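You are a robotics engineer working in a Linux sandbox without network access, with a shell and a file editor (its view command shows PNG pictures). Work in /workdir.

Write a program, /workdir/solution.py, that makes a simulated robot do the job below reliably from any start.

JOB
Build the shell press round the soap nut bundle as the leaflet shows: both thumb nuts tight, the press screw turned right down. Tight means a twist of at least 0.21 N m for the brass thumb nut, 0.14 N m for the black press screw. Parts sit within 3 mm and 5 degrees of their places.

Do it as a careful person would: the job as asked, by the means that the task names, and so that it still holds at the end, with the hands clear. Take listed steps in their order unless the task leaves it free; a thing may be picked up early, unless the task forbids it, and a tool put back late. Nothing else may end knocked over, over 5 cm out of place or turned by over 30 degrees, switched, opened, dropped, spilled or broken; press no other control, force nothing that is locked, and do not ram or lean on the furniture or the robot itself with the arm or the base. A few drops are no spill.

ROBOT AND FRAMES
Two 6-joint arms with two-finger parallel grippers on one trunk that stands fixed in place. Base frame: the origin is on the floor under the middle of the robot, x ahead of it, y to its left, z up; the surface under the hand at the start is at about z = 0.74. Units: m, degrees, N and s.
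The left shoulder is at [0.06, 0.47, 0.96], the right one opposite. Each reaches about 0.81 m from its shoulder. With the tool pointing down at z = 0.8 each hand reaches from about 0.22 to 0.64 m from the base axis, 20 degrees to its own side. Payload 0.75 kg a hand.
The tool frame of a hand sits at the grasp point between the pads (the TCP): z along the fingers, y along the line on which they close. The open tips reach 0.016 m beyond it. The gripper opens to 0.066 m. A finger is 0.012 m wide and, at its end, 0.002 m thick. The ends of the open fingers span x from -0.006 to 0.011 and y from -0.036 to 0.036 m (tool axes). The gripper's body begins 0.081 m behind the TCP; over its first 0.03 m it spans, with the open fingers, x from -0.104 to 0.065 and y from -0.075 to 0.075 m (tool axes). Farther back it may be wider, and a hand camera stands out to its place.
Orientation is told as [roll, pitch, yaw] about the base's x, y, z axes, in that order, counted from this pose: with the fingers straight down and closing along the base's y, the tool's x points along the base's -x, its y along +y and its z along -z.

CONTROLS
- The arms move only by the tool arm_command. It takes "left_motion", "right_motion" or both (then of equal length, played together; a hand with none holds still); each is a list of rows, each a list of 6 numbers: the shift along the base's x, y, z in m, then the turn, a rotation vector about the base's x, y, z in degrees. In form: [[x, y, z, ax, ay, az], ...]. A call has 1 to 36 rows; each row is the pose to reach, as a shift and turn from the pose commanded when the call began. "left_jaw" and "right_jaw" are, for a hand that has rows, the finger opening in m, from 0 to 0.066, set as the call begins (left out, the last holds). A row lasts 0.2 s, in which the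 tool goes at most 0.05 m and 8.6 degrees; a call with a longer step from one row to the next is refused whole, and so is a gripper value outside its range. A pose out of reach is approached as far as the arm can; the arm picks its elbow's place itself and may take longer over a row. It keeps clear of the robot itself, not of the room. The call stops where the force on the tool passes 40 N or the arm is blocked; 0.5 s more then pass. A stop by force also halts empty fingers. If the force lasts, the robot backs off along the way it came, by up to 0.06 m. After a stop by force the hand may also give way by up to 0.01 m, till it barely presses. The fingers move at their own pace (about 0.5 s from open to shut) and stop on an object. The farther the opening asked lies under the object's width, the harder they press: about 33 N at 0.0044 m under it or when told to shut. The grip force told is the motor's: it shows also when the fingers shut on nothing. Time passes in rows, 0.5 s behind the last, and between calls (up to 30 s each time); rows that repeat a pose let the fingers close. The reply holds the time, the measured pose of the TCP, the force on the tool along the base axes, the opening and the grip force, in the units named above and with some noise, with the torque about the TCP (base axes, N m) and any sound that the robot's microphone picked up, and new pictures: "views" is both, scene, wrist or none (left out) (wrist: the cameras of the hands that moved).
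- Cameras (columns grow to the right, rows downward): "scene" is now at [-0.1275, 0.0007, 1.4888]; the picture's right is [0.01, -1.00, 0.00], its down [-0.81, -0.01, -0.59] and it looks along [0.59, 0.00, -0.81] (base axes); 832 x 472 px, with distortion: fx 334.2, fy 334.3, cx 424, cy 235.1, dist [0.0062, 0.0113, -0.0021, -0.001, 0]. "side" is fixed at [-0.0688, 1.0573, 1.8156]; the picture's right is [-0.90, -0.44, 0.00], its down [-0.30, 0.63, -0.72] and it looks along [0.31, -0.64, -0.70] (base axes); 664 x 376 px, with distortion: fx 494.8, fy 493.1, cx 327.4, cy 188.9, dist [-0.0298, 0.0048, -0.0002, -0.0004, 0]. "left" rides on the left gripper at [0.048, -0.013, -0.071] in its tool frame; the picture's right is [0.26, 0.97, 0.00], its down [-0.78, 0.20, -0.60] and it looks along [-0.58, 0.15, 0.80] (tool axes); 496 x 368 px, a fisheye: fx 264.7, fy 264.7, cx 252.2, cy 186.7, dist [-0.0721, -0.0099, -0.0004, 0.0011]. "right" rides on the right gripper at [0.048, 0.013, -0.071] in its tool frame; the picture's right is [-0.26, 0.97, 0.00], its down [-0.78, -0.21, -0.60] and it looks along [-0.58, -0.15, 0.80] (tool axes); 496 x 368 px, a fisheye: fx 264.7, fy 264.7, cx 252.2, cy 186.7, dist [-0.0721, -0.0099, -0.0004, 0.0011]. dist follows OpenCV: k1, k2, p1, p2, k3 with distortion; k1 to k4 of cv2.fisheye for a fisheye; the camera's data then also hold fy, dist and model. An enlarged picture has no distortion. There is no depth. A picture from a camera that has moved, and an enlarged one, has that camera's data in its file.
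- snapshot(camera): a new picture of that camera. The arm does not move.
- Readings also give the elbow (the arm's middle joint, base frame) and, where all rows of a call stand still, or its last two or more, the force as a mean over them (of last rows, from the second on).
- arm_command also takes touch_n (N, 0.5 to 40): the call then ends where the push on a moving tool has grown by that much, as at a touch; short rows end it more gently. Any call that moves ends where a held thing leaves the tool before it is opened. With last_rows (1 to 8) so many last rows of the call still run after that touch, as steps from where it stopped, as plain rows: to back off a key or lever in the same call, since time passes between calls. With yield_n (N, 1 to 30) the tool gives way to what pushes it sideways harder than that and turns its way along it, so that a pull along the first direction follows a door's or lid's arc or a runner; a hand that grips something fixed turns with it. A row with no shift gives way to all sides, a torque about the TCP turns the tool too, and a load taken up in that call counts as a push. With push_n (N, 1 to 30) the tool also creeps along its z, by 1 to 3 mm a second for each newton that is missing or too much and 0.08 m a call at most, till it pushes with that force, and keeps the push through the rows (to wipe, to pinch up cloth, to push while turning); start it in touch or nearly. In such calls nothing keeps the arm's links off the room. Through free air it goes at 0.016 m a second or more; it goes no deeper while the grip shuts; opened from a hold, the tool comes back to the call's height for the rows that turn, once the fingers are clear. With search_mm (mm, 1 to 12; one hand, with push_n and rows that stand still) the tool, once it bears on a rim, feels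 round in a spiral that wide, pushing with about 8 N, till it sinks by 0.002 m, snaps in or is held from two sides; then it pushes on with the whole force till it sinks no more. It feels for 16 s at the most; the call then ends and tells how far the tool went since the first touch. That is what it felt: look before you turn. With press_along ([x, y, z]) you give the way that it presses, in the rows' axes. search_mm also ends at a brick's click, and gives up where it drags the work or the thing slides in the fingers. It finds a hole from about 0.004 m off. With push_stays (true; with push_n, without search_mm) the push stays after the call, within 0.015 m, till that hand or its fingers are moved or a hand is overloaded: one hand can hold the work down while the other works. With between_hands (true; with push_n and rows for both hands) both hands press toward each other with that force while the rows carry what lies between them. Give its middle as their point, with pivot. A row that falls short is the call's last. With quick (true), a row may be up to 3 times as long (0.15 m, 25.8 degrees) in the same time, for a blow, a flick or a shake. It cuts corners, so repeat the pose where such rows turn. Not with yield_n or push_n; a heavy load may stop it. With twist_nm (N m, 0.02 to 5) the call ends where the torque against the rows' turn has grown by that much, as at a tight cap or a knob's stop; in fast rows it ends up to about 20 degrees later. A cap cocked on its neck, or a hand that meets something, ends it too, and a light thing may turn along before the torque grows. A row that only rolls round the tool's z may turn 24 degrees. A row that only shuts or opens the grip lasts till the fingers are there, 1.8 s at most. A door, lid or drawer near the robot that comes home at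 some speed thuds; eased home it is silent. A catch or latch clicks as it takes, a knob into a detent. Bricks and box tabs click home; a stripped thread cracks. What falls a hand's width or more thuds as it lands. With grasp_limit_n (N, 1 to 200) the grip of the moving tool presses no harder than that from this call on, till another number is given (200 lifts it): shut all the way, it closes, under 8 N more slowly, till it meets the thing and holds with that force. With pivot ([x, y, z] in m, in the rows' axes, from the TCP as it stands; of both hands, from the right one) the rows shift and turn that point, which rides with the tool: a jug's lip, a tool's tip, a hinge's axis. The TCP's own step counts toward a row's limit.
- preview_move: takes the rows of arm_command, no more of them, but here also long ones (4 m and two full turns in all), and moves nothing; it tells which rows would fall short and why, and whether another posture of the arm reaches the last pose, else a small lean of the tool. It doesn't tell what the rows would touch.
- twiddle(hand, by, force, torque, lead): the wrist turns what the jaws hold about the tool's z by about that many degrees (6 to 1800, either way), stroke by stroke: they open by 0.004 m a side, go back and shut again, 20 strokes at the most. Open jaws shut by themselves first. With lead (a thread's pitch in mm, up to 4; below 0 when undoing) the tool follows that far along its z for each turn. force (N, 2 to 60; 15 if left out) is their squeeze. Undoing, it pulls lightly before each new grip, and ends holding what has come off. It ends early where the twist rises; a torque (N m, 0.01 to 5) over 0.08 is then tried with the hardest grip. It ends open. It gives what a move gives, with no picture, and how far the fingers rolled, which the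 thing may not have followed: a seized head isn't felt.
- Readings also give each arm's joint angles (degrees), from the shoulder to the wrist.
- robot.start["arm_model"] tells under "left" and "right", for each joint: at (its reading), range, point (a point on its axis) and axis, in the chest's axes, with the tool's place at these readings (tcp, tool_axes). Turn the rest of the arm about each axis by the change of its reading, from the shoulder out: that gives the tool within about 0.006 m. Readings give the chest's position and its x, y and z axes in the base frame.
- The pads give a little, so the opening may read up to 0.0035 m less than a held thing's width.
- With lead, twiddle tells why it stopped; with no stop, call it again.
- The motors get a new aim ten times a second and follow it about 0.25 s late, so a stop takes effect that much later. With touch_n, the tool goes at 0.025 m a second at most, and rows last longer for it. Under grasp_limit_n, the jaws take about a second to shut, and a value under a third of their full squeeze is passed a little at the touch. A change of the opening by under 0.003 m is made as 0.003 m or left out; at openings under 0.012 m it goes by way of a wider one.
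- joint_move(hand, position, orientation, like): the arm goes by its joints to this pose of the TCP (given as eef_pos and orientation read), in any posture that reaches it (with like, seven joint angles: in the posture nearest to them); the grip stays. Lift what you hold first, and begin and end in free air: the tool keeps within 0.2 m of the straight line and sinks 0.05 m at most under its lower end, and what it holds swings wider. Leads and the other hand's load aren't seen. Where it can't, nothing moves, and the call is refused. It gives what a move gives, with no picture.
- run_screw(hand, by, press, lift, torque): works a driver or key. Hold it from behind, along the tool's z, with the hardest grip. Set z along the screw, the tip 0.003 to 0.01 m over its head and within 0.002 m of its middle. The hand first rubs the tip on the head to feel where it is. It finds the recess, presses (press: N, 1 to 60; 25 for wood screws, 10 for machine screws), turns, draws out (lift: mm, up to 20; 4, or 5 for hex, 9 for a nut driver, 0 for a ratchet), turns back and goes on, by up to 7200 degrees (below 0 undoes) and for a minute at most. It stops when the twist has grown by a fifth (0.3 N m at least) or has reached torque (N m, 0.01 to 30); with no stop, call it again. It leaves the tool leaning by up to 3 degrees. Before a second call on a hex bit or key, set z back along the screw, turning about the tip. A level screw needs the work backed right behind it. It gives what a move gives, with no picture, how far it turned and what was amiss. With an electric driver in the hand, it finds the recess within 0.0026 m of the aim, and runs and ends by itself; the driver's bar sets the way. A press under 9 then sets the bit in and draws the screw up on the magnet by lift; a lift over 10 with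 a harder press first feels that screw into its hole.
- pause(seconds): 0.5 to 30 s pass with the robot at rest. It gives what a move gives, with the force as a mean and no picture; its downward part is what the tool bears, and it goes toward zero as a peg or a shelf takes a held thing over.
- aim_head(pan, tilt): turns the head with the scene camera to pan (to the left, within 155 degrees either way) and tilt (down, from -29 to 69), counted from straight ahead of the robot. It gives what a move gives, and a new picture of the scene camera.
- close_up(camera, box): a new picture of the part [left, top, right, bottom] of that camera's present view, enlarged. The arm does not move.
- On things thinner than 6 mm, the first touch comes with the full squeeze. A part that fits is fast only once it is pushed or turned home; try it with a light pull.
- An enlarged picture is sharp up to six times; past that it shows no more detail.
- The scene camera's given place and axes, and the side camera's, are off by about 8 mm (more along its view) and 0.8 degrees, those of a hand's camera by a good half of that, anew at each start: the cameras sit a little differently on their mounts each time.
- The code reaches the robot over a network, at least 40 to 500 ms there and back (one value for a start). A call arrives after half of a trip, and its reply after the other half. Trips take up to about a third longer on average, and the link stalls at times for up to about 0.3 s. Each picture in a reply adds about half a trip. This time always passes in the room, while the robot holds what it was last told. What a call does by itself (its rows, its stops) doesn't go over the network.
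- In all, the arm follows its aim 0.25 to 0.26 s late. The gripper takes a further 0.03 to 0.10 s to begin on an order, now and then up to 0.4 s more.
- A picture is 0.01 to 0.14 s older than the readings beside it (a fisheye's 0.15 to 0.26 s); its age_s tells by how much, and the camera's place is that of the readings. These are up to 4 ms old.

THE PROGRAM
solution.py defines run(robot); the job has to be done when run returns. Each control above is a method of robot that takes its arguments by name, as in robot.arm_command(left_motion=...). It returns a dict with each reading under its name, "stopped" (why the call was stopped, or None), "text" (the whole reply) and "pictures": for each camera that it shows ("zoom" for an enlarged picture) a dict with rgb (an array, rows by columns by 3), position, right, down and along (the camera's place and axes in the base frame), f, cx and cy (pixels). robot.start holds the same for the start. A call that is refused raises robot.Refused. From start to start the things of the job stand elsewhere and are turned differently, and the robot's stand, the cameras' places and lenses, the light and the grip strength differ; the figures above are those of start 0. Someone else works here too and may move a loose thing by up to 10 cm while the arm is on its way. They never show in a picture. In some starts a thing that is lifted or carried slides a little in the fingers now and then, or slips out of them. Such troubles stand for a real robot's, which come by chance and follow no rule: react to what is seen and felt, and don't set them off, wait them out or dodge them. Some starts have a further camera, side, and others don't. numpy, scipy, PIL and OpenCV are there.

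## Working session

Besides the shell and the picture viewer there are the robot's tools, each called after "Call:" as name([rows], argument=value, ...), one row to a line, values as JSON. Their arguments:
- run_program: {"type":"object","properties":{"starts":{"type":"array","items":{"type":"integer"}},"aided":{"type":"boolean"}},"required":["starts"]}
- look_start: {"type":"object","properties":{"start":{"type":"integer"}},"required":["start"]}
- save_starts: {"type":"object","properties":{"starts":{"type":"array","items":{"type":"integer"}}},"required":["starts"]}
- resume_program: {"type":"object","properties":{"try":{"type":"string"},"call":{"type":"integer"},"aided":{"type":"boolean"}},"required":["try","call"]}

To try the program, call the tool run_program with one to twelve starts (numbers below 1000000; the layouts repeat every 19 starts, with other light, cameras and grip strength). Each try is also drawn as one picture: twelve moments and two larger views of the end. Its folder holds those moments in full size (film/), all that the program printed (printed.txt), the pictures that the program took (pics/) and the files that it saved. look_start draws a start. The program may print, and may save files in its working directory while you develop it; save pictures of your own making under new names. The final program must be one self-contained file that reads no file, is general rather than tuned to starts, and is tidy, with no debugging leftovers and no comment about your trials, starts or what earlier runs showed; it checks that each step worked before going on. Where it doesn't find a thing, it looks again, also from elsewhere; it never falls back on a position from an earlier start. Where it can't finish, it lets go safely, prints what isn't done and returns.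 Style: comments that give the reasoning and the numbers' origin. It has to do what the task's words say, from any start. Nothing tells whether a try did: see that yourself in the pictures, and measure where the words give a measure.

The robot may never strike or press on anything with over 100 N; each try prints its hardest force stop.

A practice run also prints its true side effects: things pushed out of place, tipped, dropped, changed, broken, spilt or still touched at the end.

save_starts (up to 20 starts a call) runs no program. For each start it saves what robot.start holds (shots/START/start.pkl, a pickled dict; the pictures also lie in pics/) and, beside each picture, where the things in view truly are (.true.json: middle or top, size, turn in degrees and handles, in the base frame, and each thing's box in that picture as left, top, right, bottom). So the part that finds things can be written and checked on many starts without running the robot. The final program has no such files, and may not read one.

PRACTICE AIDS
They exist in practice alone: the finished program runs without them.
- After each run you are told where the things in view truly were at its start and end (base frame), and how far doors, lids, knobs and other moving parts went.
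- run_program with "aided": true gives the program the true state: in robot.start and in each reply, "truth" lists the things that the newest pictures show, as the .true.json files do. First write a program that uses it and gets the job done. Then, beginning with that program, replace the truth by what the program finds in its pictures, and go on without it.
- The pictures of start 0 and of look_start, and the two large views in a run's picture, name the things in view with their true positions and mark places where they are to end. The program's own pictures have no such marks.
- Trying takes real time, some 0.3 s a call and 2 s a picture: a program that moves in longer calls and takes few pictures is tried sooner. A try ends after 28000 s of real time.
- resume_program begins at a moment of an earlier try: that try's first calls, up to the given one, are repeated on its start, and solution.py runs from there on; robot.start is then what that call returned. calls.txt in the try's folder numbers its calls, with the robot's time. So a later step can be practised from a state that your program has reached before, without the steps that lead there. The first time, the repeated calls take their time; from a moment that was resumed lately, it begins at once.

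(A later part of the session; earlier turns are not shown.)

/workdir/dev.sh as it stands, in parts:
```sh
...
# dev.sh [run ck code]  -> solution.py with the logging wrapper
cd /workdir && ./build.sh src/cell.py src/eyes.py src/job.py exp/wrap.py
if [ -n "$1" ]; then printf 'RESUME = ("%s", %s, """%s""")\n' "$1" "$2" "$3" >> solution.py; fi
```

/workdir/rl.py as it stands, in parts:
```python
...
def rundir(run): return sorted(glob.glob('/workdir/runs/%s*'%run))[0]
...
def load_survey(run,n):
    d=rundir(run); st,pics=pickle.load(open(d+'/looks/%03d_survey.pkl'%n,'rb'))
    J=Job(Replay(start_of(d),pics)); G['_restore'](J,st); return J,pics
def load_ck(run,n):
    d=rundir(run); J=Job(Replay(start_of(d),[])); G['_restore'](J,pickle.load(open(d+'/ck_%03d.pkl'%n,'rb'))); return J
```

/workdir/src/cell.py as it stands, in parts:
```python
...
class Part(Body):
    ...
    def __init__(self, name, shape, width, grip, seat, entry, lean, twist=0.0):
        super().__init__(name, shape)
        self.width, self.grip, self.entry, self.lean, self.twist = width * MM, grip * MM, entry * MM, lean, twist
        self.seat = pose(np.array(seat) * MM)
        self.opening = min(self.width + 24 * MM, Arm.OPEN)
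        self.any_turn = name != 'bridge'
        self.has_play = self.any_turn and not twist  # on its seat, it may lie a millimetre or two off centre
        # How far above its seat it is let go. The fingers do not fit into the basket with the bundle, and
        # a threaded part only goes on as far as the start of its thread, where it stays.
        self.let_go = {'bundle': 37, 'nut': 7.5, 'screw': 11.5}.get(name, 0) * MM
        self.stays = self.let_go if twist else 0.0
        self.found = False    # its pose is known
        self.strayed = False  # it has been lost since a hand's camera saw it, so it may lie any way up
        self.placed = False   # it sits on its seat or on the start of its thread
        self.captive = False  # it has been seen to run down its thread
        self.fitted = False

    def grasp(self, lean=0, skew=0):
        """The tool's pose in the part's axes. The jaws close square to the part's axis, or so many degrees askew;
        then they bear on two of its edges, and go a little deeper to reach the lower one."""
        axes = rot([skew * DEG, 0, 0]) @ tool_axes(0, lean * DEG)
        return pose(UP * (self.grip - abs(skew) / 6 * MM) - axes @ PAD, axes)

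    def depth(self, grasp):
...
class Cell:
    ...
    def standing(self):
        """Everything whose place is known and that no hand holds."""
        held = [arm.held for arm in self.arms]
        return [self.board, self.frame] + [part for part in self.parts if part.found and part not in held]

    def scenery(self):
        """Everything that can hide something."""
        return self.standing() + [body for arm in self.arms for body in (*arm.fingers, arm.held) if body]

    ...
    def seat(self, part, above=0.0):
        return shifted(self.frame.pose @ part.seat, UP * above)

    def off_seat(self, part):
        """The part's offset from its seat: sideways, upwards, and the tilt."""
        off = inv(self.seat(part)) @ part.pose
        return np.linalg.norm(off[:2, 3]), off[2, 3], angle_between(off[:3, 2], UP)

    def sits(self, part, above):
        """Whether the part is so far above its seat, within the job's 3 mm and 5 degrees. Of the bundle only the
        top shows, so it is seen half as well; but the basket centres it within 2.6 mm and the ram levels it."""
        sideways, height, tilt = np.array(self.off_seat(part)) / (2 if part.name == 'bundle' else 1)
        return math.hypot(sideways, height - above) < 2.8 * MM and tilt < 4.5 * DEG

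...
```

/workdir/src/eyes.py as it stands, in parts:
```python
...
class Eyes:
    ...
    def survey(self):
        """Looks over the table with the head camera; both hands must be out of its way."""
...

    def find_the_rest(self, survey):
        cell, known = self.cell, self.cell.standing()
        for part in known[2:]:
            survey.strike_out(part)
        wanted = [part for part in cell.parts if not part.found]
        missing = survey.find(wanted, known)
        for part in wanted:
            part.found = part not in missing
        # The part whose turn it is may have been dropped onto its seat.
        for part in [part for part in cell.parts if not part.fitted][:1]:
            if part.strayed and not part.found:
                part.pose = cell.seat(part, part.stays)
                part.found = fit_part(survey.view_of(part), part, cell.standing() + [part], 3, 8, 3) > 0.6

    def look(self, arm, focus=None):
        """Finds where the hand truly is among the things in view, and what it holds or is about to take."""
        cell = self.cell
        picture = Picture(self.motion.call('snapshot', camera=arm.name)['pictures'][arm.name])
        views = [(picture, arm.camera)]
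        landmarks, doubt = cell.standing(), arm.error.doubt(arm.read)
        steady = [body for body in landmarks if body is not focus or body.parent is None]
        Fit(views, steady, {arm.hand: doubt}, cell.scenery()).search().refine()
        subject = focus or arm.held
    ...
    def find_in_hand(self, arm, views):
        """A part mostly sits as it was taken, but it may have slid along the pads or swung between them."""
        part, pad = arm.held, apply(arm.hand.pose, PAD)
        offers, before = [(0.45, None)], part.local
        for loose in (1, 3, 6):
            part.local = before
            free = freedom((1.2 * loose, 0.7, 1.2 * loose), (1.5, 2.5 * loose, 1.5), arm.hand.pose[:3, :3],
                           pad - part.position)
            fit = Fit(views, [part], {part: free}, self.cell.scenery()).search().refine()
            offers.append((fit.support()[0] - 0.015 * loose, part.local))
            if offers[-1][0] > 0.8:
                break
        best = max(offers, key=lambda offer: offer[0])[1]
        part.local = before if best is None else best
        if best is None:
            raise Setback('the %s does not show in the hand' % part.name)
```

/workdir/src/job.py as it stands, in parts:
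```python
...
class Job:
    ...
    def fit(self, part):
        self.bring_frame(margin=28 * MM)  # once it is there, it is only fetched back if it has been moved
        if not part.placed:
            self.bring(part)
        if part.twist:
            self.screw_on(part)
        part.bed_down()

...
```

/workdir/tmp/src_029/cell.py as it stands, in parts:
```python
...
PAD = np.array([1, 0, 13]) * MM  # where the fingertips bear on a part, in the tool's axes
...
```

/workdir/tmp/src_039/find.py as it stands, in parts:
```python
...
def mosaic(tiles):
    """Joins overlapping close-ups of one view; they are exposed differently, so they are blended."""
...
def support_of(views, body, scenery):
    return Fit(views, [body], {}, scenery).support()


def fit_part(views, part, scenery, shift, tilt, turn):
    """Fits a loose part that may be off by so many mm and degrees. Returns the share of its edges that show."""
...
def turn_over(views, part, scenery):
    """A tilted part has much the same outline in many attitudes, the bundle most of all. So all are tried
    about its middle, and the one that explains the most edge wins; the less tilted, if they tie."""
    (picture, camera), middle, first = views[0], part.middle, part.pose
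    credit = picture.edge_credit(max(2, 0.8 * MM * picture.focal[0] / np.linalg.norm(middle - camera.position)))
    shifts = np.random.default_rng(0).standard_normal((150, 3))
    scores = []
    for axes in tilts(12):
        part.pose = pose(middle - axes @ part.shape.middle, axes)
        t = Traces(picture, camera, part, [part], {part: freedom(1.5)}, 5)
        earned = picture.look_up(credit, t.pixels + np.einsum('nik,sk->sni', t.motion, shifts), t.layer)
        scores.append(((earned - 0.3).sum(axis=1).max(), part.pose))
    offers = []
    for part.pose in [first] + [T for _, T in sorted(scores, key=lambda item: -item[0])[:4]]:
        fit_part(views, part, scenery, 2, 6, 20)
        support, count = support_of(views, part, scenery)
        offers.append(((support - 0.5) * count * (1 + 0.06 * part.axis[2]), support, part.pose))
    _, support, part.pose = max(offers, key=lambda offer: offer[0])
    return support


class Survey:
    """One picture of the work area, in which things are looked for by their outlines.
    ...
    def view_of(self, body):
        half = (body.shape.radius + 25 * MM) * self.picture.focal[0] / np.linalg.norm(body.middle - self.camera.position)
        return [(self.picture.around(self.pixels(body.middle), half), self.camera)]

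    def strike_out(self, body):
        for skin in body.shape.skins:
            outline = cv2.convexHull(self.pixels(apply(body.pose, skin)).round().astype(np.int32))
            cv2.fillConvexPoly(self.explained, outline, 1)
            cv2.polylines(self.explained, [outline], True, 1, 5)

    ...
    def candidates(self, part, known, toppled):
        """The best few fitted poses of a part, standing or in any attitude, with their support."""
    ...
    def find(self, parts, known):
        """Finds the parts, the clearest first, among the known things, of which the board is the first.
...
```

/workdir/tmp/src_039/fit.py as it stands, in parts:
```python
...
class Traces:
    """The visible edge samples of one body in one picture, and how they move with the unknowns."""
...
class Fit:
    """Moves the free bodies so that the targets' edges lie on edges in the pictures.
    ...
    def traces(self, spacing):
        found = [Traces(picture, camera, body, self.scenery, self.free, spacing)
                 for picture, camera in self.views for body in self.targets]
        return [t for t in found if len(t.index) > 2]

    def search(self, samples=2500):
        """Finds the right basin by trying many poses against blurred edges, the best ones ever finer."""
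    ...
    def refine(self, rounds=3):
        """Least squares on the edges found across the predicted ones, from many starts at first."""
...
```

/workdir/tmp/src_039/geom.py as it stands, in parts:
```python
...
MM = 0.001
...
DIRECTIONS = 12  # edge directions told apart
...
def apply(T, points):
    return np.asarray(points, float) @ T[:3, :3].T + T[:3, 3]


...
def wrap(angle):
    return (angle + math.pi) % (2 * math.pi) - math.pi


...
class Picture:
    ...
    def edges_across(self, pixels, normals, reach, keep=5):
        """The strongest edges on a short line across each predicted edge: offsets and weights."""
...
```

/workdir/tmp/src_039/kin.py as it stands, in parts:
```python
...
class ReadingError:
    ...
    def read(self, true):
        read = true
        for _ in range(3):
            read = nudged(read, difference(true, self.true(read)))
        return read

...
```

```bash
cd /workdir && cat > tmp/t55.py <<'EOF'
import sys,re
from rl import *
def both(views,body,scenery):
    F=Fit(views,[body],{},scenery); ts=F.traces(4)
    if not ts: return 0,0
    t=ts[-1]
    offsets, weights = t.picture.edges_across(t.pixels, t.normals, 5)
    near = np.abs(offsets) < np.hypot(0.9, 0.3 * MM * t.scale)[:, None]
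    h=np.minimum((weights * near).max(axis=1) / 0.4, 1)
    cnt=np.bincount(t.layer,minlength=DIRECTIONS)
    w=1/(cnt[t.layer]+3.0)
    return h.mean(),(h*w).sum()/w.sum()
print(DIRECTIONS)
for run in sys.argv[1:]:
    d=rundir(run); fs=sorted(os.listdir(d+'/looks'),key=lambda f:int(re.match(r'\d+',f).group()))
    sv=[int(f.split('_')[0]) for f in fs if 'survey' in f]
    cks=sorted(int(os.path.basename(f)[3:-4]) for f in glob.glob(d+'/ck_*'))
    for n in [n for n in sv if n in cks][::3]:
        J,pics=load_survey(run,n); J=load_ck(run,n); c=J.cell
        S=Survey(mosaic(pics)); S.camera.pose=J.eyes.head_pose
        print(run[-2:],n,' '.join('%s %.2f/%.2f'%(b.name[:3],*both(S.view_of(b),b,c.standing())) for b in c.standing()[1:] if not getattr(b,'fitted',0)))
EOF
export OMP_NUM_THREADS=1; export PYTHONPATH=/workdir:$PYTHONPATH; python3 tmp/t55.py 039_start{26,37,30,31,32,33,34,35,36,20,28}
```

```text
12
26 11 fra 0.85/0.78 cup 0.89/0.89 sie 0.82/0.80 bas 0.78/0.77 bun 0.91/0.92 ram 0.86/0.86 bri 0.92/0.83 nut 0.94/0.94 nut 0.92/0.93 scr 0.94/0.94
26 99 fra 0.79/0.84 cup 0.89/0.89 sie 0.82/0.79 bas 0.83/0.83 bun 0.89/0.89 ram 0.85/0.86 bri 0.92/0.82 nut 0.95/0.94 nut 0.93/0.94 scr 0.96/0.96
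26 380 fra 0.72/0.76 nut 0.82/0.62 nut 0.95/0.95 scr 0.95/0.96
26 456 fra 0.69/0.74 nut 0.88/0.57 nut 0.92/0.93 scr 0.94/0.93
37 11 fra 0.83/0.90 cup 0.84/0.85 sie 0.83/0.82 bas 0.87/0.86 bun 0.89/0.89 ram 0.88/0.91 bri 0.97/0.95 nut 0.94/0.94 nut 0.82/0.80 scr 0.89/0.89
37 329 fra 0.76/0.89 nut 0.92/0.92 nut 0.73/0.71 scr 0.88/0.88
37 400 fra 0.77/0.90 nut 0.96/0.96 scr 0.87/0.88
37 436 fra 0.77/0.89 nut 0.98/0.97 scr 0.87/0.88
30 11 fra 0.82/0.80 cup 0.91/0.90 sie 0.83/0.82 bas 0.78/0.78 bun 0.90/0.90 ram 0.90/0.91 bri 0.97/0.95 nut 0.95/0.95 nut 0.94/0.94 scr 0.89/0.90
30 102 fra 0.92/0.96 cup 0.92/0.91 sie 0.87/0.85 bas 0.80/0.79 bun 0.88/0.88 ram 0.90/0.91 bri 0.95/0.92 nut 0.98/0.98 nut 0.95/0.95 scr 0.92/0.91
30 490 fra 0.78/0.88 nut 0.20/0.20 nut 0.96/0.96 scr 0.93/0.92
31 11 fra 0.77/0.80 cup 0.92/0.93 sie 0.83/0.81 bas 0.87/0.86 bun 0.86/0.86 ram 0.91/0.91 bri 0.94/0.91 nut 0.87/0.89 nut 0.83/0.84 scr 0.79/0.80
31 103 fra 0.80/0.85 cup 0.92/0.93 sie 0.85/0.84 bas 0.81/0.78 bun 0.89/0.90 ram 0.91/0.90 bri 0.94/0.92 nut 0.84/0.84 nut 0.88/0.88 scr 0.77/0.77
32 11 fra 0.85/0.83 cup 0.93/0.94 sie 0.84/0.82 bas 0.81/0.83 bun 0.96/0.96 ram 0.85/0.88 bri 0.95/0.86 nut 0.98/0.98 nut 0.96/0.96 scr 0.94/0.94
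32 108 fra 0.97/0.97 cup 0.90/0.91 sie 0.85/0.84 bas 0.82/0.82 bun 0.93/0.93 ram 0.85/0.87 bri 0.96/0.91 nut 0.98/0.99 nut 0.97/0.97 scr 0.92/0.93
33 11 fra 0.90/0.88 cup 0.90/0.90 sie 0.85/0.84 bas 0.81/0.81 bun 0.93/0.93 ram 0.89/0.91 bri 0.96/0.91 nut 0.97/0.96 nut 0.97/0.97 scr 0.87/0.87
33 101 fra 0.95/0.95 cup 0.86/0.86 sie 0.86/0.84 bas 0.80/0.79 bun 0.99/0.98 ram 0.90/0.90 bri 0.97/0.92 nut 0.99/0.98 nut 1.00/1.00 scr 0.89/0.89
33 448 fra 0.78/0.90 nut 0.28/0.30 nut 1.00/1.00 scr 0.90/0.90
34 11 fra 0.85/0.90 cup 0.88/0.88 sie 0.84/0.82 bas 0.83/0.81 bun 0.95/0.95 ram 0.88/0.89 bri 0.98/0.96 nut 0.98/0.97 nut 0.93/0.94 scr 0.84/0.82
35 11 fra 0.82/0.90 cup 0.90/0.90 sie 0.84/0.82 bas 0.78/0.80 bun 0.96/0.96 ram 0.91/0.92 bri 0.96/0.93 nut 0.97/0.97 nut 0.96/0.95 scr 0.89/0.86
36 11 fra 0.82/0.83 cup 0.91/0.92 sie 0.83/0.81 bas 0.86/0.83 bun 0.96/0.96 ram 0.91/0.90 bri 0.97/0.95 nut 0.93/0.93 nut 0.88/0.89 scr 0.83/0.82
36 103 fra 0.82/0.83 cup 0.92/0.92 sie 0.83/0.81 bas 0.83/0.82 bun 0.97/0.97 ram 0.85/0.86 bri 0.98/0.95 nut 0.92/0.92 nut 0.86/0.86 scr 0.83/0.82
36 234 fra 0.81/0.88 bas 0.80/0.80 bun 0.96/0.96 ram 0.83/0.85 bri 0.97/0.97 nut 0.91/0.90 nut 0.94/0.94 scr 0.83/0.82
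20 11 fra 0.88/0.86 cup 0.88/0.90 sie 0.90/0.87 bas 0.83/0.85 bun 0.92/0.90 ram 0.86/0.89 bri 0.90/0.83 nut 0.96/0.97 nut 0.95/0.95 scr 0.90/0.89
20 102 fra 0.91/0.94 cup 0.90/0.92 sie 0.88/0.86 bas 0.82/0.82 bun 0.92/0.91 ram 0.89/0.90 bri 0.93/0.88 nut 0.96/0.97 nut 1.00/1.00 scr 0.94/0.93
20 268 fra 0.81/0.88 bun 0.95/0.95 ram 0.88/0.90 bri 0.91/0.86 nut 0.97/0.97 nut 1.00/1.00 scr 0.93/0.93
20 336 fra 0.82/0.88 bri 0.92/0.86 nut 0.95/0.95 nut 0.99/0.99 scr 0.92/0.92
20 348 fra 0.81/0.88 bri 0.93/0.87 nut 0.96/0.96 nut 0.98/0.98 scr 0.93/0.92
28 11 fra 0.86/0.89 cup 0.91/0.91 sie 0.88/0.86 bas 0.84/0.83 bun 0.94/0.94 ram 0.87/0.88 bri 0.95/0.89 nut 0.99/0.99 nut 0.97/0.96 scr 0.92/0.91
28 427 fra 0.81/0.87 nut 0.97/0.97 nut 0.93/0.92 scr 0.88/0.88
```

```bash
cd /workdir && grep -n "support" src/*.py exp/wrap.py | grep -v '"""' | cut -c1-190
```

```text
src/eyes.py:10:    A shape in its right pose has a support of 0.8 to 0.95, and in a wrong one seldom more than 0.5.
src/eyes.py:24:        if fit.support()[0] < 0.5:
src/eyes.py:115:        if fit.refine().support()[0] < 0.45:
src/eyes.py:123:            support = fit_part(views, body, scenery, 4, 2, 6)
src/eyes.py:125:            support = fit_part(views, body, scenery, 4, 8, 6)
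src/eyes.py:127:                support = turn_over(views, body, scenery)
src/eyes.py:128:            body.strayed &= support < 0.6
src/eyes.py:132:            support = Fit(views, [body], {body: free}, scenery).search().refine().support()[0]
src/eyes.py:133:        if support < 0.6:
src/eyes.py:146:            offers.append((fit.support()[0] - 0.015 * loose, part.local))
src/find.py:47:def support_of(views, body, scenery):
src/find.py:48:    return Fit(views, [body], {}, scenery).support()
src/find.py:59:    loose, support = part.pose, support_of(views, part, scenery)[0]
src/find.py:68:        flat = support_of(views, part, scenery)[0]
src/find.py:69:        if flat > support - 0.04:
src/find.py:72:    return support
src/find.py:96:        support, count = support_of(views, part, scenery)
src/find.py:97:        offers.append(((support - 0.5) * count * (1 + 0.06 * part.axis[2]), support, part.pose))
src/find.py:98:    _, support, part.pose = max(offers, key=lambda offer: offer[0])
src/find.py:99:    return support
src/find.py:187:            if Fit([(self.picture, self.camera)], [board], free, [board]).search(1200).refine(4).support()[0] > 0.45:
src/find.py:196:        if fit.support()[0] < 0.45 and not self.find_board(board):
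src/find.py:220:            support = fit_part(self.view_of(trial), trial, known + [trial], 1.2 * step / MM, tilt, 5)
src/find.py:221:            results.append((support, trial.pose))
src/find.py:234:                    offers += [(support, part, T) for attitude in {False, toppled}
src/find.py:235:                               for support, T in self.candidates(part, known, attitude)]
src/find.py:236:            for support, like, T in sorted(offers, key=lambda offer: -offer[0]):
src/find.py:239:                if part and support > enough and all(gap(trial, other) > -4 * MM for other in known[1:]):
src/fit.py:202:    def support(self, body=None):
exp/wrap.py:94:    m = 'LOOK %s d%s sup %.2f/%d' % (arm.name[0], difference(arm.hand.pose, ctx[0]) / _U, *Fit(v[:1], c.standing(), {}, c.scenery()).support())
exp/wrap.py:97:        m += ' | %s sup %.2f/%d d%s %s' % (s.name, *support_of(v[-1:], s, c.scenery()), d, _ps(s) if s is not arm.held else '')
```

```bash
cd /workdir && python3 - <<'EOF'
def sub(path, old, new, count=1):
    s=open(path).read(); assert s.count(old)>=1, (path, old); open(path,'w').write(s.replace(old,new,count))
s=open('src/fit.py').read()
a=s.index('    def support(self, body=None):')
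s=s[:a]+'''    def hits(self):
        """How well each visible edge sample lies on an edge, from 0 to 1, and the direction of each."""
        hits, layers = [np.zeros(0)], [np.zeros(0, int)]
        for t in self.traces(4):
            offsets, weights = t.picture.edges_across(t.pixels, t.normals, 5)
            near = np.abs(offsets) < np.hypot(0.9, 0.3 * MM * t.scale)[:, None]
            hits.append(np.minimum((weights * near).max(axis=1) / 0.4, 1))
            layers.append(t.layer)
        return np.concatenate(hits), np.concatenate(layers)

    def support(self):
        """The share of the visible edge samples that lie on an edge."""
        hits = self.hits()[0]
        return hits.sum() / max(len(hits), 1)
'''
open('src/fit.py','w').write(s)
sub('src/find.py', '''    return Fit(views, [body], {}, scenery).support()
''', '''    """The support of one body. All directions count alike, or any straight line would pass for a disc seen edge on."""
    hits, layers = Fit(views, [body], {}, scenery).hits()
    weights = 1 / (np.bincount(layers)[layers] + 3)
    return hits @ weights / max(weights.sum(), 1)
''')
s=open('src/find.py').read()
s=s.replace('support_of(views, part, scenery)[0]','support_of(views, part, scenery)').replace('.support()[0]','.support()')
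s=s.replace('''        fit_part(views, part, scenery, 2, 6, 20)
        support, count = support_of(views, part, scenery)
''','''        support = fit_part(views, part, scenery, 2, 6, 20)
        count = len(Traces(picture, camera, part, scenery, {}, 4).index)
''')
s=s.replace('''                    offers += [(support, part, T) for attitude in {False, toppled}
                               for support, T in self.candidates(part, known, attitude)]''','''                    offers += [(support - part.discredit(T), part, T) for attitude in {False, toppled}
                               for support, T in self.candidates(part, known, attitude)]''')
open('src/find.py','w').write(s)
s=open('src/eyes.py').read().replace('.support()[0]','.support()')
s=s.replace('''            support = Fit(views, [body], {body: free}, scenery).search().refine().support()
        if support < 0.6:
            body.local = before
''','''            Fit(views, [body], {body: free}, scenery).search().refine()
            support = support_of(views, body, scenery)
        if support < 0.6:
            body.local = before
            if body is not self.cell.frame and body.strayed:
                body.mirages.append(body.middle)
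''')
s=s.replace('''            fit = Fit(views, [part], {part: free}, self.cell.scenery()).search().refine()
            offers.append((fit.support() - 0.015 * loose, part.local))''','''            Fit(views, [part], {part: free}, scenery).search().refine()
            offers.append((support_of(views, part, scenery) - 0.015 * loose, part.local))''')
s=s.replace("part, pad = arm.held, apply(arm.hand.pose, PAD)","part, pad, scenery = arm.held, apply(arm.hand.pose, PAD), self.cell.scenery()")
a=s.index('    def find_the_rest('); b=s.index('    def look(')
s=s[:a]+'''    def find_the_rest(self, survey):
        cell = self.cell
        # The part whose turn it is may have been dropped onto its seat.
        for part in [part for part in cell.parts if not part.fitted][:1]:
            if part.strayed and not part.found:
                part.pose = cell.seat(part, part.stays)
                support = fit_part(survey.view_of(part), part, cell.standing() + [part], 3, 8, 3)
                part.found = support - part.discredit(part.pose) > 0.62
        known = cell.standing()
        for body in [cell.leaflet] + known[2:]:
            survey.strike_out(body)
        wanted = [part for part in cell.parts if not part.found]
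        missing = survey.find(wanted, known)
        for part in wanted:
            part.found = part not in missing

'''+s[b:]
open('src/eyes.py','w').write(s)
sub('src/cell.py', '''        self.fitted = False

''', '''        self.fitted = False
        self.mirages = []     # places where it seemed to lie, but did not show from close by

    def discredit(self, T):
        """What is taken off the support of a find at T, for each time that it was sought there in vain."""
        return 0.08 * sum(np.linalg.norm(apply(T, self.shape.middle) - place) < 20 * MM for place in self.mirages)

''')
sub('exp/wrap.py', "*Fit(v[:1], c.standing(), {}, c.scenery()).support())", "Fit(v[:1], c.standing(), {}, c.scenery()).support(), len(Fit(v[:1], c.standing(), {}, c.scenery()).hits()[0]))")
sub('exp/wrap.py', "' | %s sup %.2f/%d d%s %s' % (s.name, *support_of(v[-1:], s, c.scenery()), d,", "' | %s sup %.2f d%s %s' % (s.name, support_of(v[-1:], s, c.scenery()), d,")
EOF
sed -n '/^class Shape/,/^class Picture/p' src/geom.py | head -150
```

```text
class Shape:
    """Built in millimetres, kept in metres."""

    STEP = 2.0  # mm between edge samples

    def __init__(self, period=None):
        """period: the turn about z after which it looks the same again; None if it is round."""
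        self.round = period is None
        self.period = period or 2 * math.pi
        self.turns = 1 if self.round else round(period / (7.5 * DEG if period > 2 else 20 * DEG))
        self.edges = np.zeros((0, 13))  # point, tangent, both faces' normals, 1 if a crease
        self.cones = []                 # x, y, r0, z0, r1, z1: their outline depends on the eye
        self.tubes = []                 # x, y, inner r, outer r, z0, z1
        self.hulls = []                 # half-spaces of convex solids
        self.skins = []                 # points on each solid, for clearances and silhouettes
        self.floor = None               # half length, half width and height of a slab that things can stand on

    def add(self, points, tangents, first, second, crease):
        columns = [np.broadcast_to(c, points.shape) for c in (points * MM, tangents, first, second)]
        self.edges = np.vstack([self.edges, np.c_[np.hstack(columns), np.full(len(points), crease)]])

    def lathe(self, profile, at=(0, 0), skip=(), smooth=False):
        """A turned surface; the (r, z) profile runs with the material on its left."""
        profile = np.array(profile, float)
        along = unit(np.diff(profile, axis=0))
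        normals = np.c_[along[:, 1], -along[:, 0]]
        for i in range(1, len(profile) - 1):
            if i in skip:
                continue
            r, z = profile[i]
            a = np.linspace(0, 2 * math.pi, max(24, int(2 * math.pi * r / self.STEP)), endpoint=False)
            out = np.c_[np.cos(a), np.sin(a), 0 * a]
            faces = [out * n[0] + UP * n[1] for n in normals[i - 1:i + 1]]
            self.add(out * r + [*at, z], np.cross(UP, out), *faces, not smooth)
        for (r0, z0), (r1, z1) in zip(profile, profile[1:]):
            if z1 - z0 > 1.5:
                self.cones.append(np.array([*at, r0, z0, r1, z1]) * MM)
        return self

    def tube(self, inner, outer, z0, z1, at=(0, 0)):
        self.tubes.append(np.array([*at, inner, outer, z0, z1]) * MM)
        a = np.linspace(0, 2 * math.pi, max(8, int(outer)), endpoint=False)
        heights = np.linspace(z0, z1, 2 + int((z1 - z0) / 8))
        self.skins.append(np.vstack([np.c_[at[0] + outer * np.cos(a), at[1] + outer * np.sin(a), z + 0 * a]
                                     for z in heights]) * MM)
        return self

    def hull(self, points):
        points = np.array(points, float) * MM
        planes = np.unique(ConvexHull(points).equations.round(7), axis=0)
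        on = np.abs(points @ planes[:, :3].T + planes[:, 3]) < 1e-6
        ribs = [np.linspace(points[i], points[j], 2 + int(np.linalg.norm(points[i] - points[j]) / (8 * MM)))
                for i, j in itertools.combinations(range(len(points)), 2) if (on[i] & on[j]).sum() > 1]
        self.hulls.append(planes)
        self.skins.append(np.unique(np.vstack(ribs).round(6), axis=0))
        return self

    def skin(self):
        return np.vstack(self.skins)

    def middle(self):
        return (self.skin.min(axis=0) + self.skin.max(axis=0)) / 2

    def radius(self):
        return np.linalg.norm(self.skin - self.middle, axis=1).max()

    def distance(self, points):
        """How far the nearest of the points is from the solids at least; below zero if inside."""
        gaps = [(points @ planes[:, :3].T + planes[:, 3]).max(axis=1).min() for planes in self.hulls]
        for x, y, inner, outer, z0, z1 in self.tubes:
            r = np.hypot(points[:, 0] - x, points[:, 1] - y)
            sideways = np.maximum(r - outer, inner - r) if inner else r - outer
            gaps.append(np.maximum(sideways, np.maximum(z0 - points[:, 2], points[:, 2] - z1)).min())
        return min(gaps)

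    def line(self, a, b, first, second, step=None, crease=True):
        a, b = np.array(a, float), np.array(b, float)
        n = max(2, int(np.linalg.norm(b - a) / (step or self.STEP)))
        self.add(a + np.outer((np.arange(n) + 0.5) / n, b - a), unit(b - a), unit(first), unit(second), crease)
        return self

    def box(self, low, high, radius=0.0, step=None):
        """A block; rounded edges only show where they are its outline, at one of three facets."""
        bounds = np.array([low, high], float)
        axes = np.eye(3)
        facets = np.linspace(0, math.pi / 2, 4 if radius else 2)
        for k, s, t in itertools.product(range(3), (0, 1), (0, 1)):
            i, j = (k + 1) % 3, (k + 2) % 3
            u, v = axes[i] * (2 * s - 1), axes[j] * (2 * t - 1)
            middle = axes[i] * bounds[s, i] + axes[j] * bounds[t, j] - radius * (u + v)
            normals = [u * math.cos(a) + v * math.sin(a) for a in facets]
            for first, second in zip(normals, normals[1:]):
                at = middle + radius * unit(first + second)
                self.line(at + axes[k] * (low[k] + radius), at + axes[k] * (high[k] - radius),
                          first, second, step, crease=not radius)
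        return self.block(bounds[0] + 0.3 * radius, bounds[1] - 0.3 * radius)

    def slab(self, x, y, z, radius, step=None):
        self.floor = np.array([x, y, z]) * MM
        return self.box((-x, -y, 0), (x, y, z), radius, step)

    def block(self, low, high):
        return self.hull(list(itertools.product(*zip(low, high))))

    def outline(self, eye):
        """Points, tangents and facing flags of all edges as seen from eye."""
        e = self.edges
        towards = eye - e[:, :3]
        first = np.einsum('ij,ij->i', towards, e[:, 6:9]) > 0
        second = np.einsum('ij,ij->i', towards, e[:, 9:12]) > 0
        points, tangents = [e[:, :3]], [e[:, 3:6]]
        facing = [np.where(e[:, 12] > 0, first | second, first ^ second)]
        for x, y, r0, z0, r1, z1 in self.cones:
            flat = eye[:2] - (x, y)
            cosine = (r0 + (r1 - r0) * (eye[2] - z0) / (z1 - z0)) / (np.linalg.norm(flat) + 1e-9)
            n = max(1, round((z1 - z0) / MM / self.STEP))
            for side in (-1, 1):
                a = heading(flat) + side * math.acos(np.clip(cosine, -1, 1))
                low = np.array([x + r0 * math.cos(a), y + r0 * math.sin(a), z0])
                high = np.array([x + r1 * math.cos(a), y + r1 * math.sin(a), z1])
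                points.append(low + np.outer((np.arange(n) + 0.5) / n, high - low))
                tangents.append(np.tile(unit(high - low), (n, 1)))
                facing.append(np.full(n, abs(cosine) < 1))
        return np.vstack(points), np.vstack(tangents), np.concatenate(facing)

    def hides(self, points, eye, grow):
        """Which of the points this shape, grown by so much, hides from eye."""
        ray = eye - points
        ray[np.abs(ray) < 1e-9] = 1e-9
        hidden = np.zeros(len(points), bool)
        for planes in self.hulls:
            slope = ray @ planes[:, :3].T + 1e-12
            t = (grow - planes[:, 3] - points @ planes[:, :3].T) / slope
            enter = np.where(slope < 0, t, 0).max(axis=1)
            leave = np.where(slope > 0, t, 1).min(axis=1)
            hidden |= np.maximum(enter, 0) < np.minimum(leave, 1)
        for x, y, inner, outer, z0, z1 in self.tubes:
            ta, tb = (z0 - grow - points[:, 2]) / ray[:, 2], (z1 + grow - points[:, 2]) / ray[:, 2]
            flat = points[:, :2] - (x, y)
            speed = (ray[:, :2] ** 2).sum(axis=1)
            middle = -(flat * ray[:, :2]).sum(axis=1) / speed
            miss = (flat ** 2).sum(axis=1) - middle ** 2 * speed
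            half = np.sqrt(np.maximum((outer + grow) ** 2 - miss, 0) / speed)
            enter = np.maximum(np.maximum(np.minimum(ta, tb), middle - half), 0)
            leave = np.minimum(np.minimum(np.maximum(ta, tb), middle + half), 1)
            bore = np.sqrt(np.maximum((inner - grow) ** 2 - miss, 0) / speed) if inner > max(grow, 0) else 0
            hidden |= (enter < leave) & ((enter < middle - bore) | (leave > middle + bore))
```

```bash
cd /workdir && sed -n '/^class Picture/,$p' src/geom.py; sed -n 1,90p src/geom.py
```

```text
class Picture:
    def __init__(self, data):
        self.rgb = np.asarray(data['rgb'])
        axes = np.array([data['right'], data['down'], data['along']], float).T
        self.told = pose(data['position'], Rotation.from_matrix(axes).as_matrix())
        self.focal = np.array([data['f'], data.get('fy', data['f'])], float)
        self.centre = np.array([data['cx'], data['cy']]) - 0.5  # told from the first pixel's corner
        self.model, self.dist = data.get('model'), data.get('dist')
        self.size = np.array(self.rgb.shape[1::-1])
        # The square root evens out the contrast of edges in light and in shade.
        self.tone = cv2.GaussianBlur(np.sqrt(self.rgb.astype(np.float32) * 255 + 400), (0, 0), 0.6)
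        self.find_edges()

    def around(self, pixel, half):
        """The square part of the picture round a pixel."""
        left, top = np.clip(pixel - half, 0, self.size - 20).astype(int)
        part = copy.copy(self)
        part.tone = self.tone[top:top + 2 * int(half), left:left + 2 * int(half)]
        part.centre, part.size = self.centre - (left, top), np.array(part.tone.shape[1::-1])
        part.edges = self.edges[:, top:top + 2 * int(half), left:left + 2 * int(half)]
        part.measure_edges()
        return part

    def project(self, points):
        """Pixels of points given in the camera's axes."""
        flat = points[..., :2] / np.maximum(points[..., 2:], 1e-4)
        r2 = (flat ** 2).sum(axis=-1, keepdims=True)
        if self.model == 'fisheye':
            r = np.sqrt(r2) + 1e-9
            a = np.arctan(r)
            flat = flat / r * a * (1 + sum(k * a ** (2 * i + 2) for i, k in enumerate(self.dist)))
        elif self.model:
            k1, k2, p1, p2, k3 = self.dist
            tangential = np.array([p2, p1])
            flat = flat * (1 + r2 * (k1 + r2 * (k2 + r2 * k3)) + 2 * (flat @ tangential)[..., None]) + r2 * tangential
        return flat * self.focal + self.centre

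    def shows(self, points, margin=3):
        pixels = self.project(points)
        ahead = unit(points)[..., 2] > 0.52  # the fisheye's image circle ends 60 degrees off its axis
        return ahead & (pixels > margin).all(axis=-1) & (pixels < self.size - 1 - margin).all(axis=-1)

    def sample(self, pixels, image=None):
        grid = np.ascontiguousarray(pixels, np.float32)
        return cv2.remap(self.tone if image is None else image, grid, None, cv2.INTER_LINEAR,
                         borderMode=cv2.BORDER_REPLICATE)

    def find_edges(self):
        """One layer of edge pixels for each direction; the thresholds follow the picture's grain."""
        smooth = cv2.GaussianBlur(self.tone, (0, 0), 0.7)
        gx, gy = (cv2.Sobel(smooth, cv2.CV_32F, *order) / 8 for order in ((1, 0), (0, 1)))
        xx, yy, xy = (np.einsum('ijk,ijk->ij', a, b) for a, b in ((gx, gx), (gy, gy), (gx, gy)))
        direction = 0.5 * np.arctan2(2 * xy, xx - yy)
        strength = np.sqrt(0.5 * (xx + yy + np.hypot(xx - yy, 2 * xy)))
        self.grain = max(float(np.percentile(np.append(strength[strength > 0.02], 0), 35)), 0.25)
        dx, dy = ((30 * strength * f(direction)).astype(np.int16) for f in (np.cos, np.sin))
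        weak = max(3 * self.grain, 1.2)
        found = cv2.Canny(dx, dy, 30 * weak, 30 * 2 * weak, L2gradient=True) > 0
        self.edges = np.zeros((DIRECTIONS, *found.shape), bool)
        for k, layer in enumerate(self.edges):
            layer[found] = np.abs(np.cos(direction[found] - k * math.pi / DIRECTIONS)) > math.cos(16 * DEG)
        self.measure_edges()

    def measure_edges(self):
        distances = (cv2.distanceTransform((~layer).astype(np.uint8), cv2.DIST_L2, 5) for layer in self.edges)
        self.edge_distance = [np.minimum(distance, 200).astype(np.float16) for distance in distances]

    def edge_credit(self, tolerance):
        """Near 1 on an edge of the right direction, less what clutter would earn there by chance."""
        credit = np.empty(self.edges.shape, np.float32)
        for k, distance in enumerate(self.edge_distance):
            near = cv2.exp(-0.5 * np.minimum(distance.astype(np.float32) / np.float32(tolerance), 6) ** 2)
            credit[k] = near - 0.7 * cv2.blur(near, (int(10 * tolerance + 20),) * 2)
        credit[:, [0, -1]] = credit[:, :, [0, -1]] = 0  # what falls outside the picture is looked up here
        return credit

    def look_up(self, credit, pixels, layer):
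        x = np.clip(pixels[..., 0] + 0.5, 0, self.size[0] - 1).astype(np.int32)
        y = np.clip(pixels[..., 1] + 0.5, 0, self.size[1] - 1).astype(np.int32)
        return credit[layer, y, x]

    def edges_across(self, pixels, normals, reach, keep=5):
        """The strongest edges on a short line across each predicted edge: offsets and weights."""
        steps = np.arange(-reach - 2, reach + 2.1, 0.5)
        line = pixels[:, None] + steps[:, None] * normals[:, None]
        tangents = (normals @ [[0, 1], [-1, 0]])[:, None]
        lanes = [self.sample(line + k * tangents) for k in (-2, -1, 0, 1, 2)]
        across = np.linalg.norm(gaussian_filter1d(sum(lanes) / 5, 1.2, axis=1, order=1), axis=2) * 2
        along = np.linalg.norm(lanes[3] + lanes[4] - lanes[0] - lanes[1], axis=2) / 6
        low, mid, high = across[:, :-2], across[:, 1:-1], across[:, 2:]
        offsets = steps[1:-1] + 0.25 * (low - high) / np.minimum(low + high - 2 * mid, -1e-6)
        contrast = np.maximum(mid - 1.2 * self.grain, 0)
        weights = contrast / (contrast + 1.5) * np.exp(-6 * (along[:, 1:-1] / (mid + 1e-6)) ** 2)
        weights *= (mid > low) & (mid >= high) & (np.abs(steps[1:-1]) <= reach)
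        best = np.argsort(-weights, axis=1)[:, :keep]
        return np.take_along_axis(offsets, best, 1), np.take_along_axis(weights, best, 1)
import contextlib
import copy
import functools
import itertools
import math

import cv2
import numpy as np
from scipy.ndimage import gaussian_filter1d
from scipy.spatial import ConvexHull
from scipy.spatial.transform import Rotation

MM = 0.001
DEG = math.pi / 180
UP = np.array([0.0, 0.0, 1.0])
DOWN = np.diag([-1.0, 1.0, -1.0])  # the tool's axes at orientation [0, 0, 0]
DIRECTIONS = 12  # edge directions told apart


# ----------------------------------------------------------------------------
# Poses are 4x4 matrices; lengths are metres and angles radians unless marked.
# ----------------------------------------------------------------------------

def unit(v):
    v = np.asarray(v, float)
    return v / (np.linalg.norm(v, axis=-1, keepdims=True) + 1e-12)


def rot(vector):
    return Rotation.from_rotvec(np.asarray(vector, float)).as_matrix()


def rotvec(matrix):
    return Rotation.from_matrix(matrix[:3, :3]).as_rotvec()


def pose(position=(0, 0, 0), axes=None):
    T = np.eye(4)
    T[:3, 3] = position
    if axes is not None:
        T[:3, :3] = axes
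    return T


def inv(T):
    return pose(-T[:3, :3].T @ T[:3, 3], T[:3, :3].T)


def apply(T, points):
    return np.asarray(points, float) @ T[:3, :3].T + T[:3, 3]


def nudged(T, change):
    """T shifted by change[:3] and turned about its own origin by change[3:]."""
    return pose(T[:3, 3] + change[:3], rot(change[3:6]) @ T[:3, :3])


def difference(T, reference):
    """The change that nudges reference onto T."""
    return np.r_[T[:3, 3] - reference[:3, 3], rotvec(T[:3, :3] @ reference[:3, :3].T)]


def shifted(T, shift):
    return pose(T[:3, 3] + shift, T[:3, :3])


def swing(a, b):
    """The smallest rotation that takes direction a to direction b."""
    a, b = unit(a), unit(b)
    axis = np.cross(a, b)
    return rot(unit(axis) * math.atan2(np.linalg.norm(axis), a @ b))


def angle_between(a, b):
    return math.acos(np.clip(unit(a) @ unit(b), -1, 1))


def heading(v):
    return math.atan2(v[1], v[0])


def wrap(angle):
    return (angle + math.pi) % (2 * math.pi) - math.pi


# ----------------------------------------------------------------------------
# Shapes: the edges that a camera sees of a thing, and the solids that hide them.
# ----------------------------------------------------------------------------

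class Shape:
```

```bash
cd /workdir && python3 - <<'EOF'
def sub(path, old, new, count=1):
    s=open(path).read(); assert s.count(old)>=1, (path, old); open(path,'w').write(s.replace(old,new,count))
sub('src/eyes.py','''        for body in [cell.leaflet] + known[2:]:
            survey.strike_out(body)
''','''        for part in known[2:]:
            survey.strike_out(part)
''')
sub('src/cell.py','''        """Whether the part is so far above its seat, within the job's 3 mm and 5 degrees. Of the bundle only the
        top shows, so it is seen half as well; but the basket centres it within 2.6 mm and the ram levels it."""
        sideways, height, tilt = np.array(self.off_seat(part)) / (2 if part.name == 'bundle' else 1)
''','''        """Whether the part is so far above its seat, within the job's 3 mm and 5 degrees. The bundle need only lie
        roughly upright in the basket, which centres it within 2.6 mm: the ram cannot sit unless it has levelled it."""
        sideways, height, tilt = np.array(self.off_seat(part)) / ((3, 3, 7) if part.name == 'bundle' else 1)
''')
EOF
for d in runs/0[2-3]*; do awk -v d=$d '/== /{st=$4" "$5" "$6} /SETBACK/ && /left the tool|is not in the/ && st !~ /drag/ {print d, $1, st, "|", $NF, $(NF-1), $(NF-2)}' $d/log.txt 2>/dev/null | head -3; done | cut -c1-120; ls runs | grep -c "^0[2-3]"
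```

```text
runs/030_start22 303 pick right bridge | one measured the
runs/030_start24 1019 set_down left  | one measured the
runs/030_start29 234 insert left  | one measured the
runs/037_start23 550  | one measured the
runs/039_start26 348 pick left nut | one measured the
runs/039_start26 446 pick left nut | hand left the
runs/039_start31 270 pick right bundle | hand right the
runs/039_start33 439 tighten left nut | one measured the
runs/039_start37 338 pick left nut | one measured the
40
```

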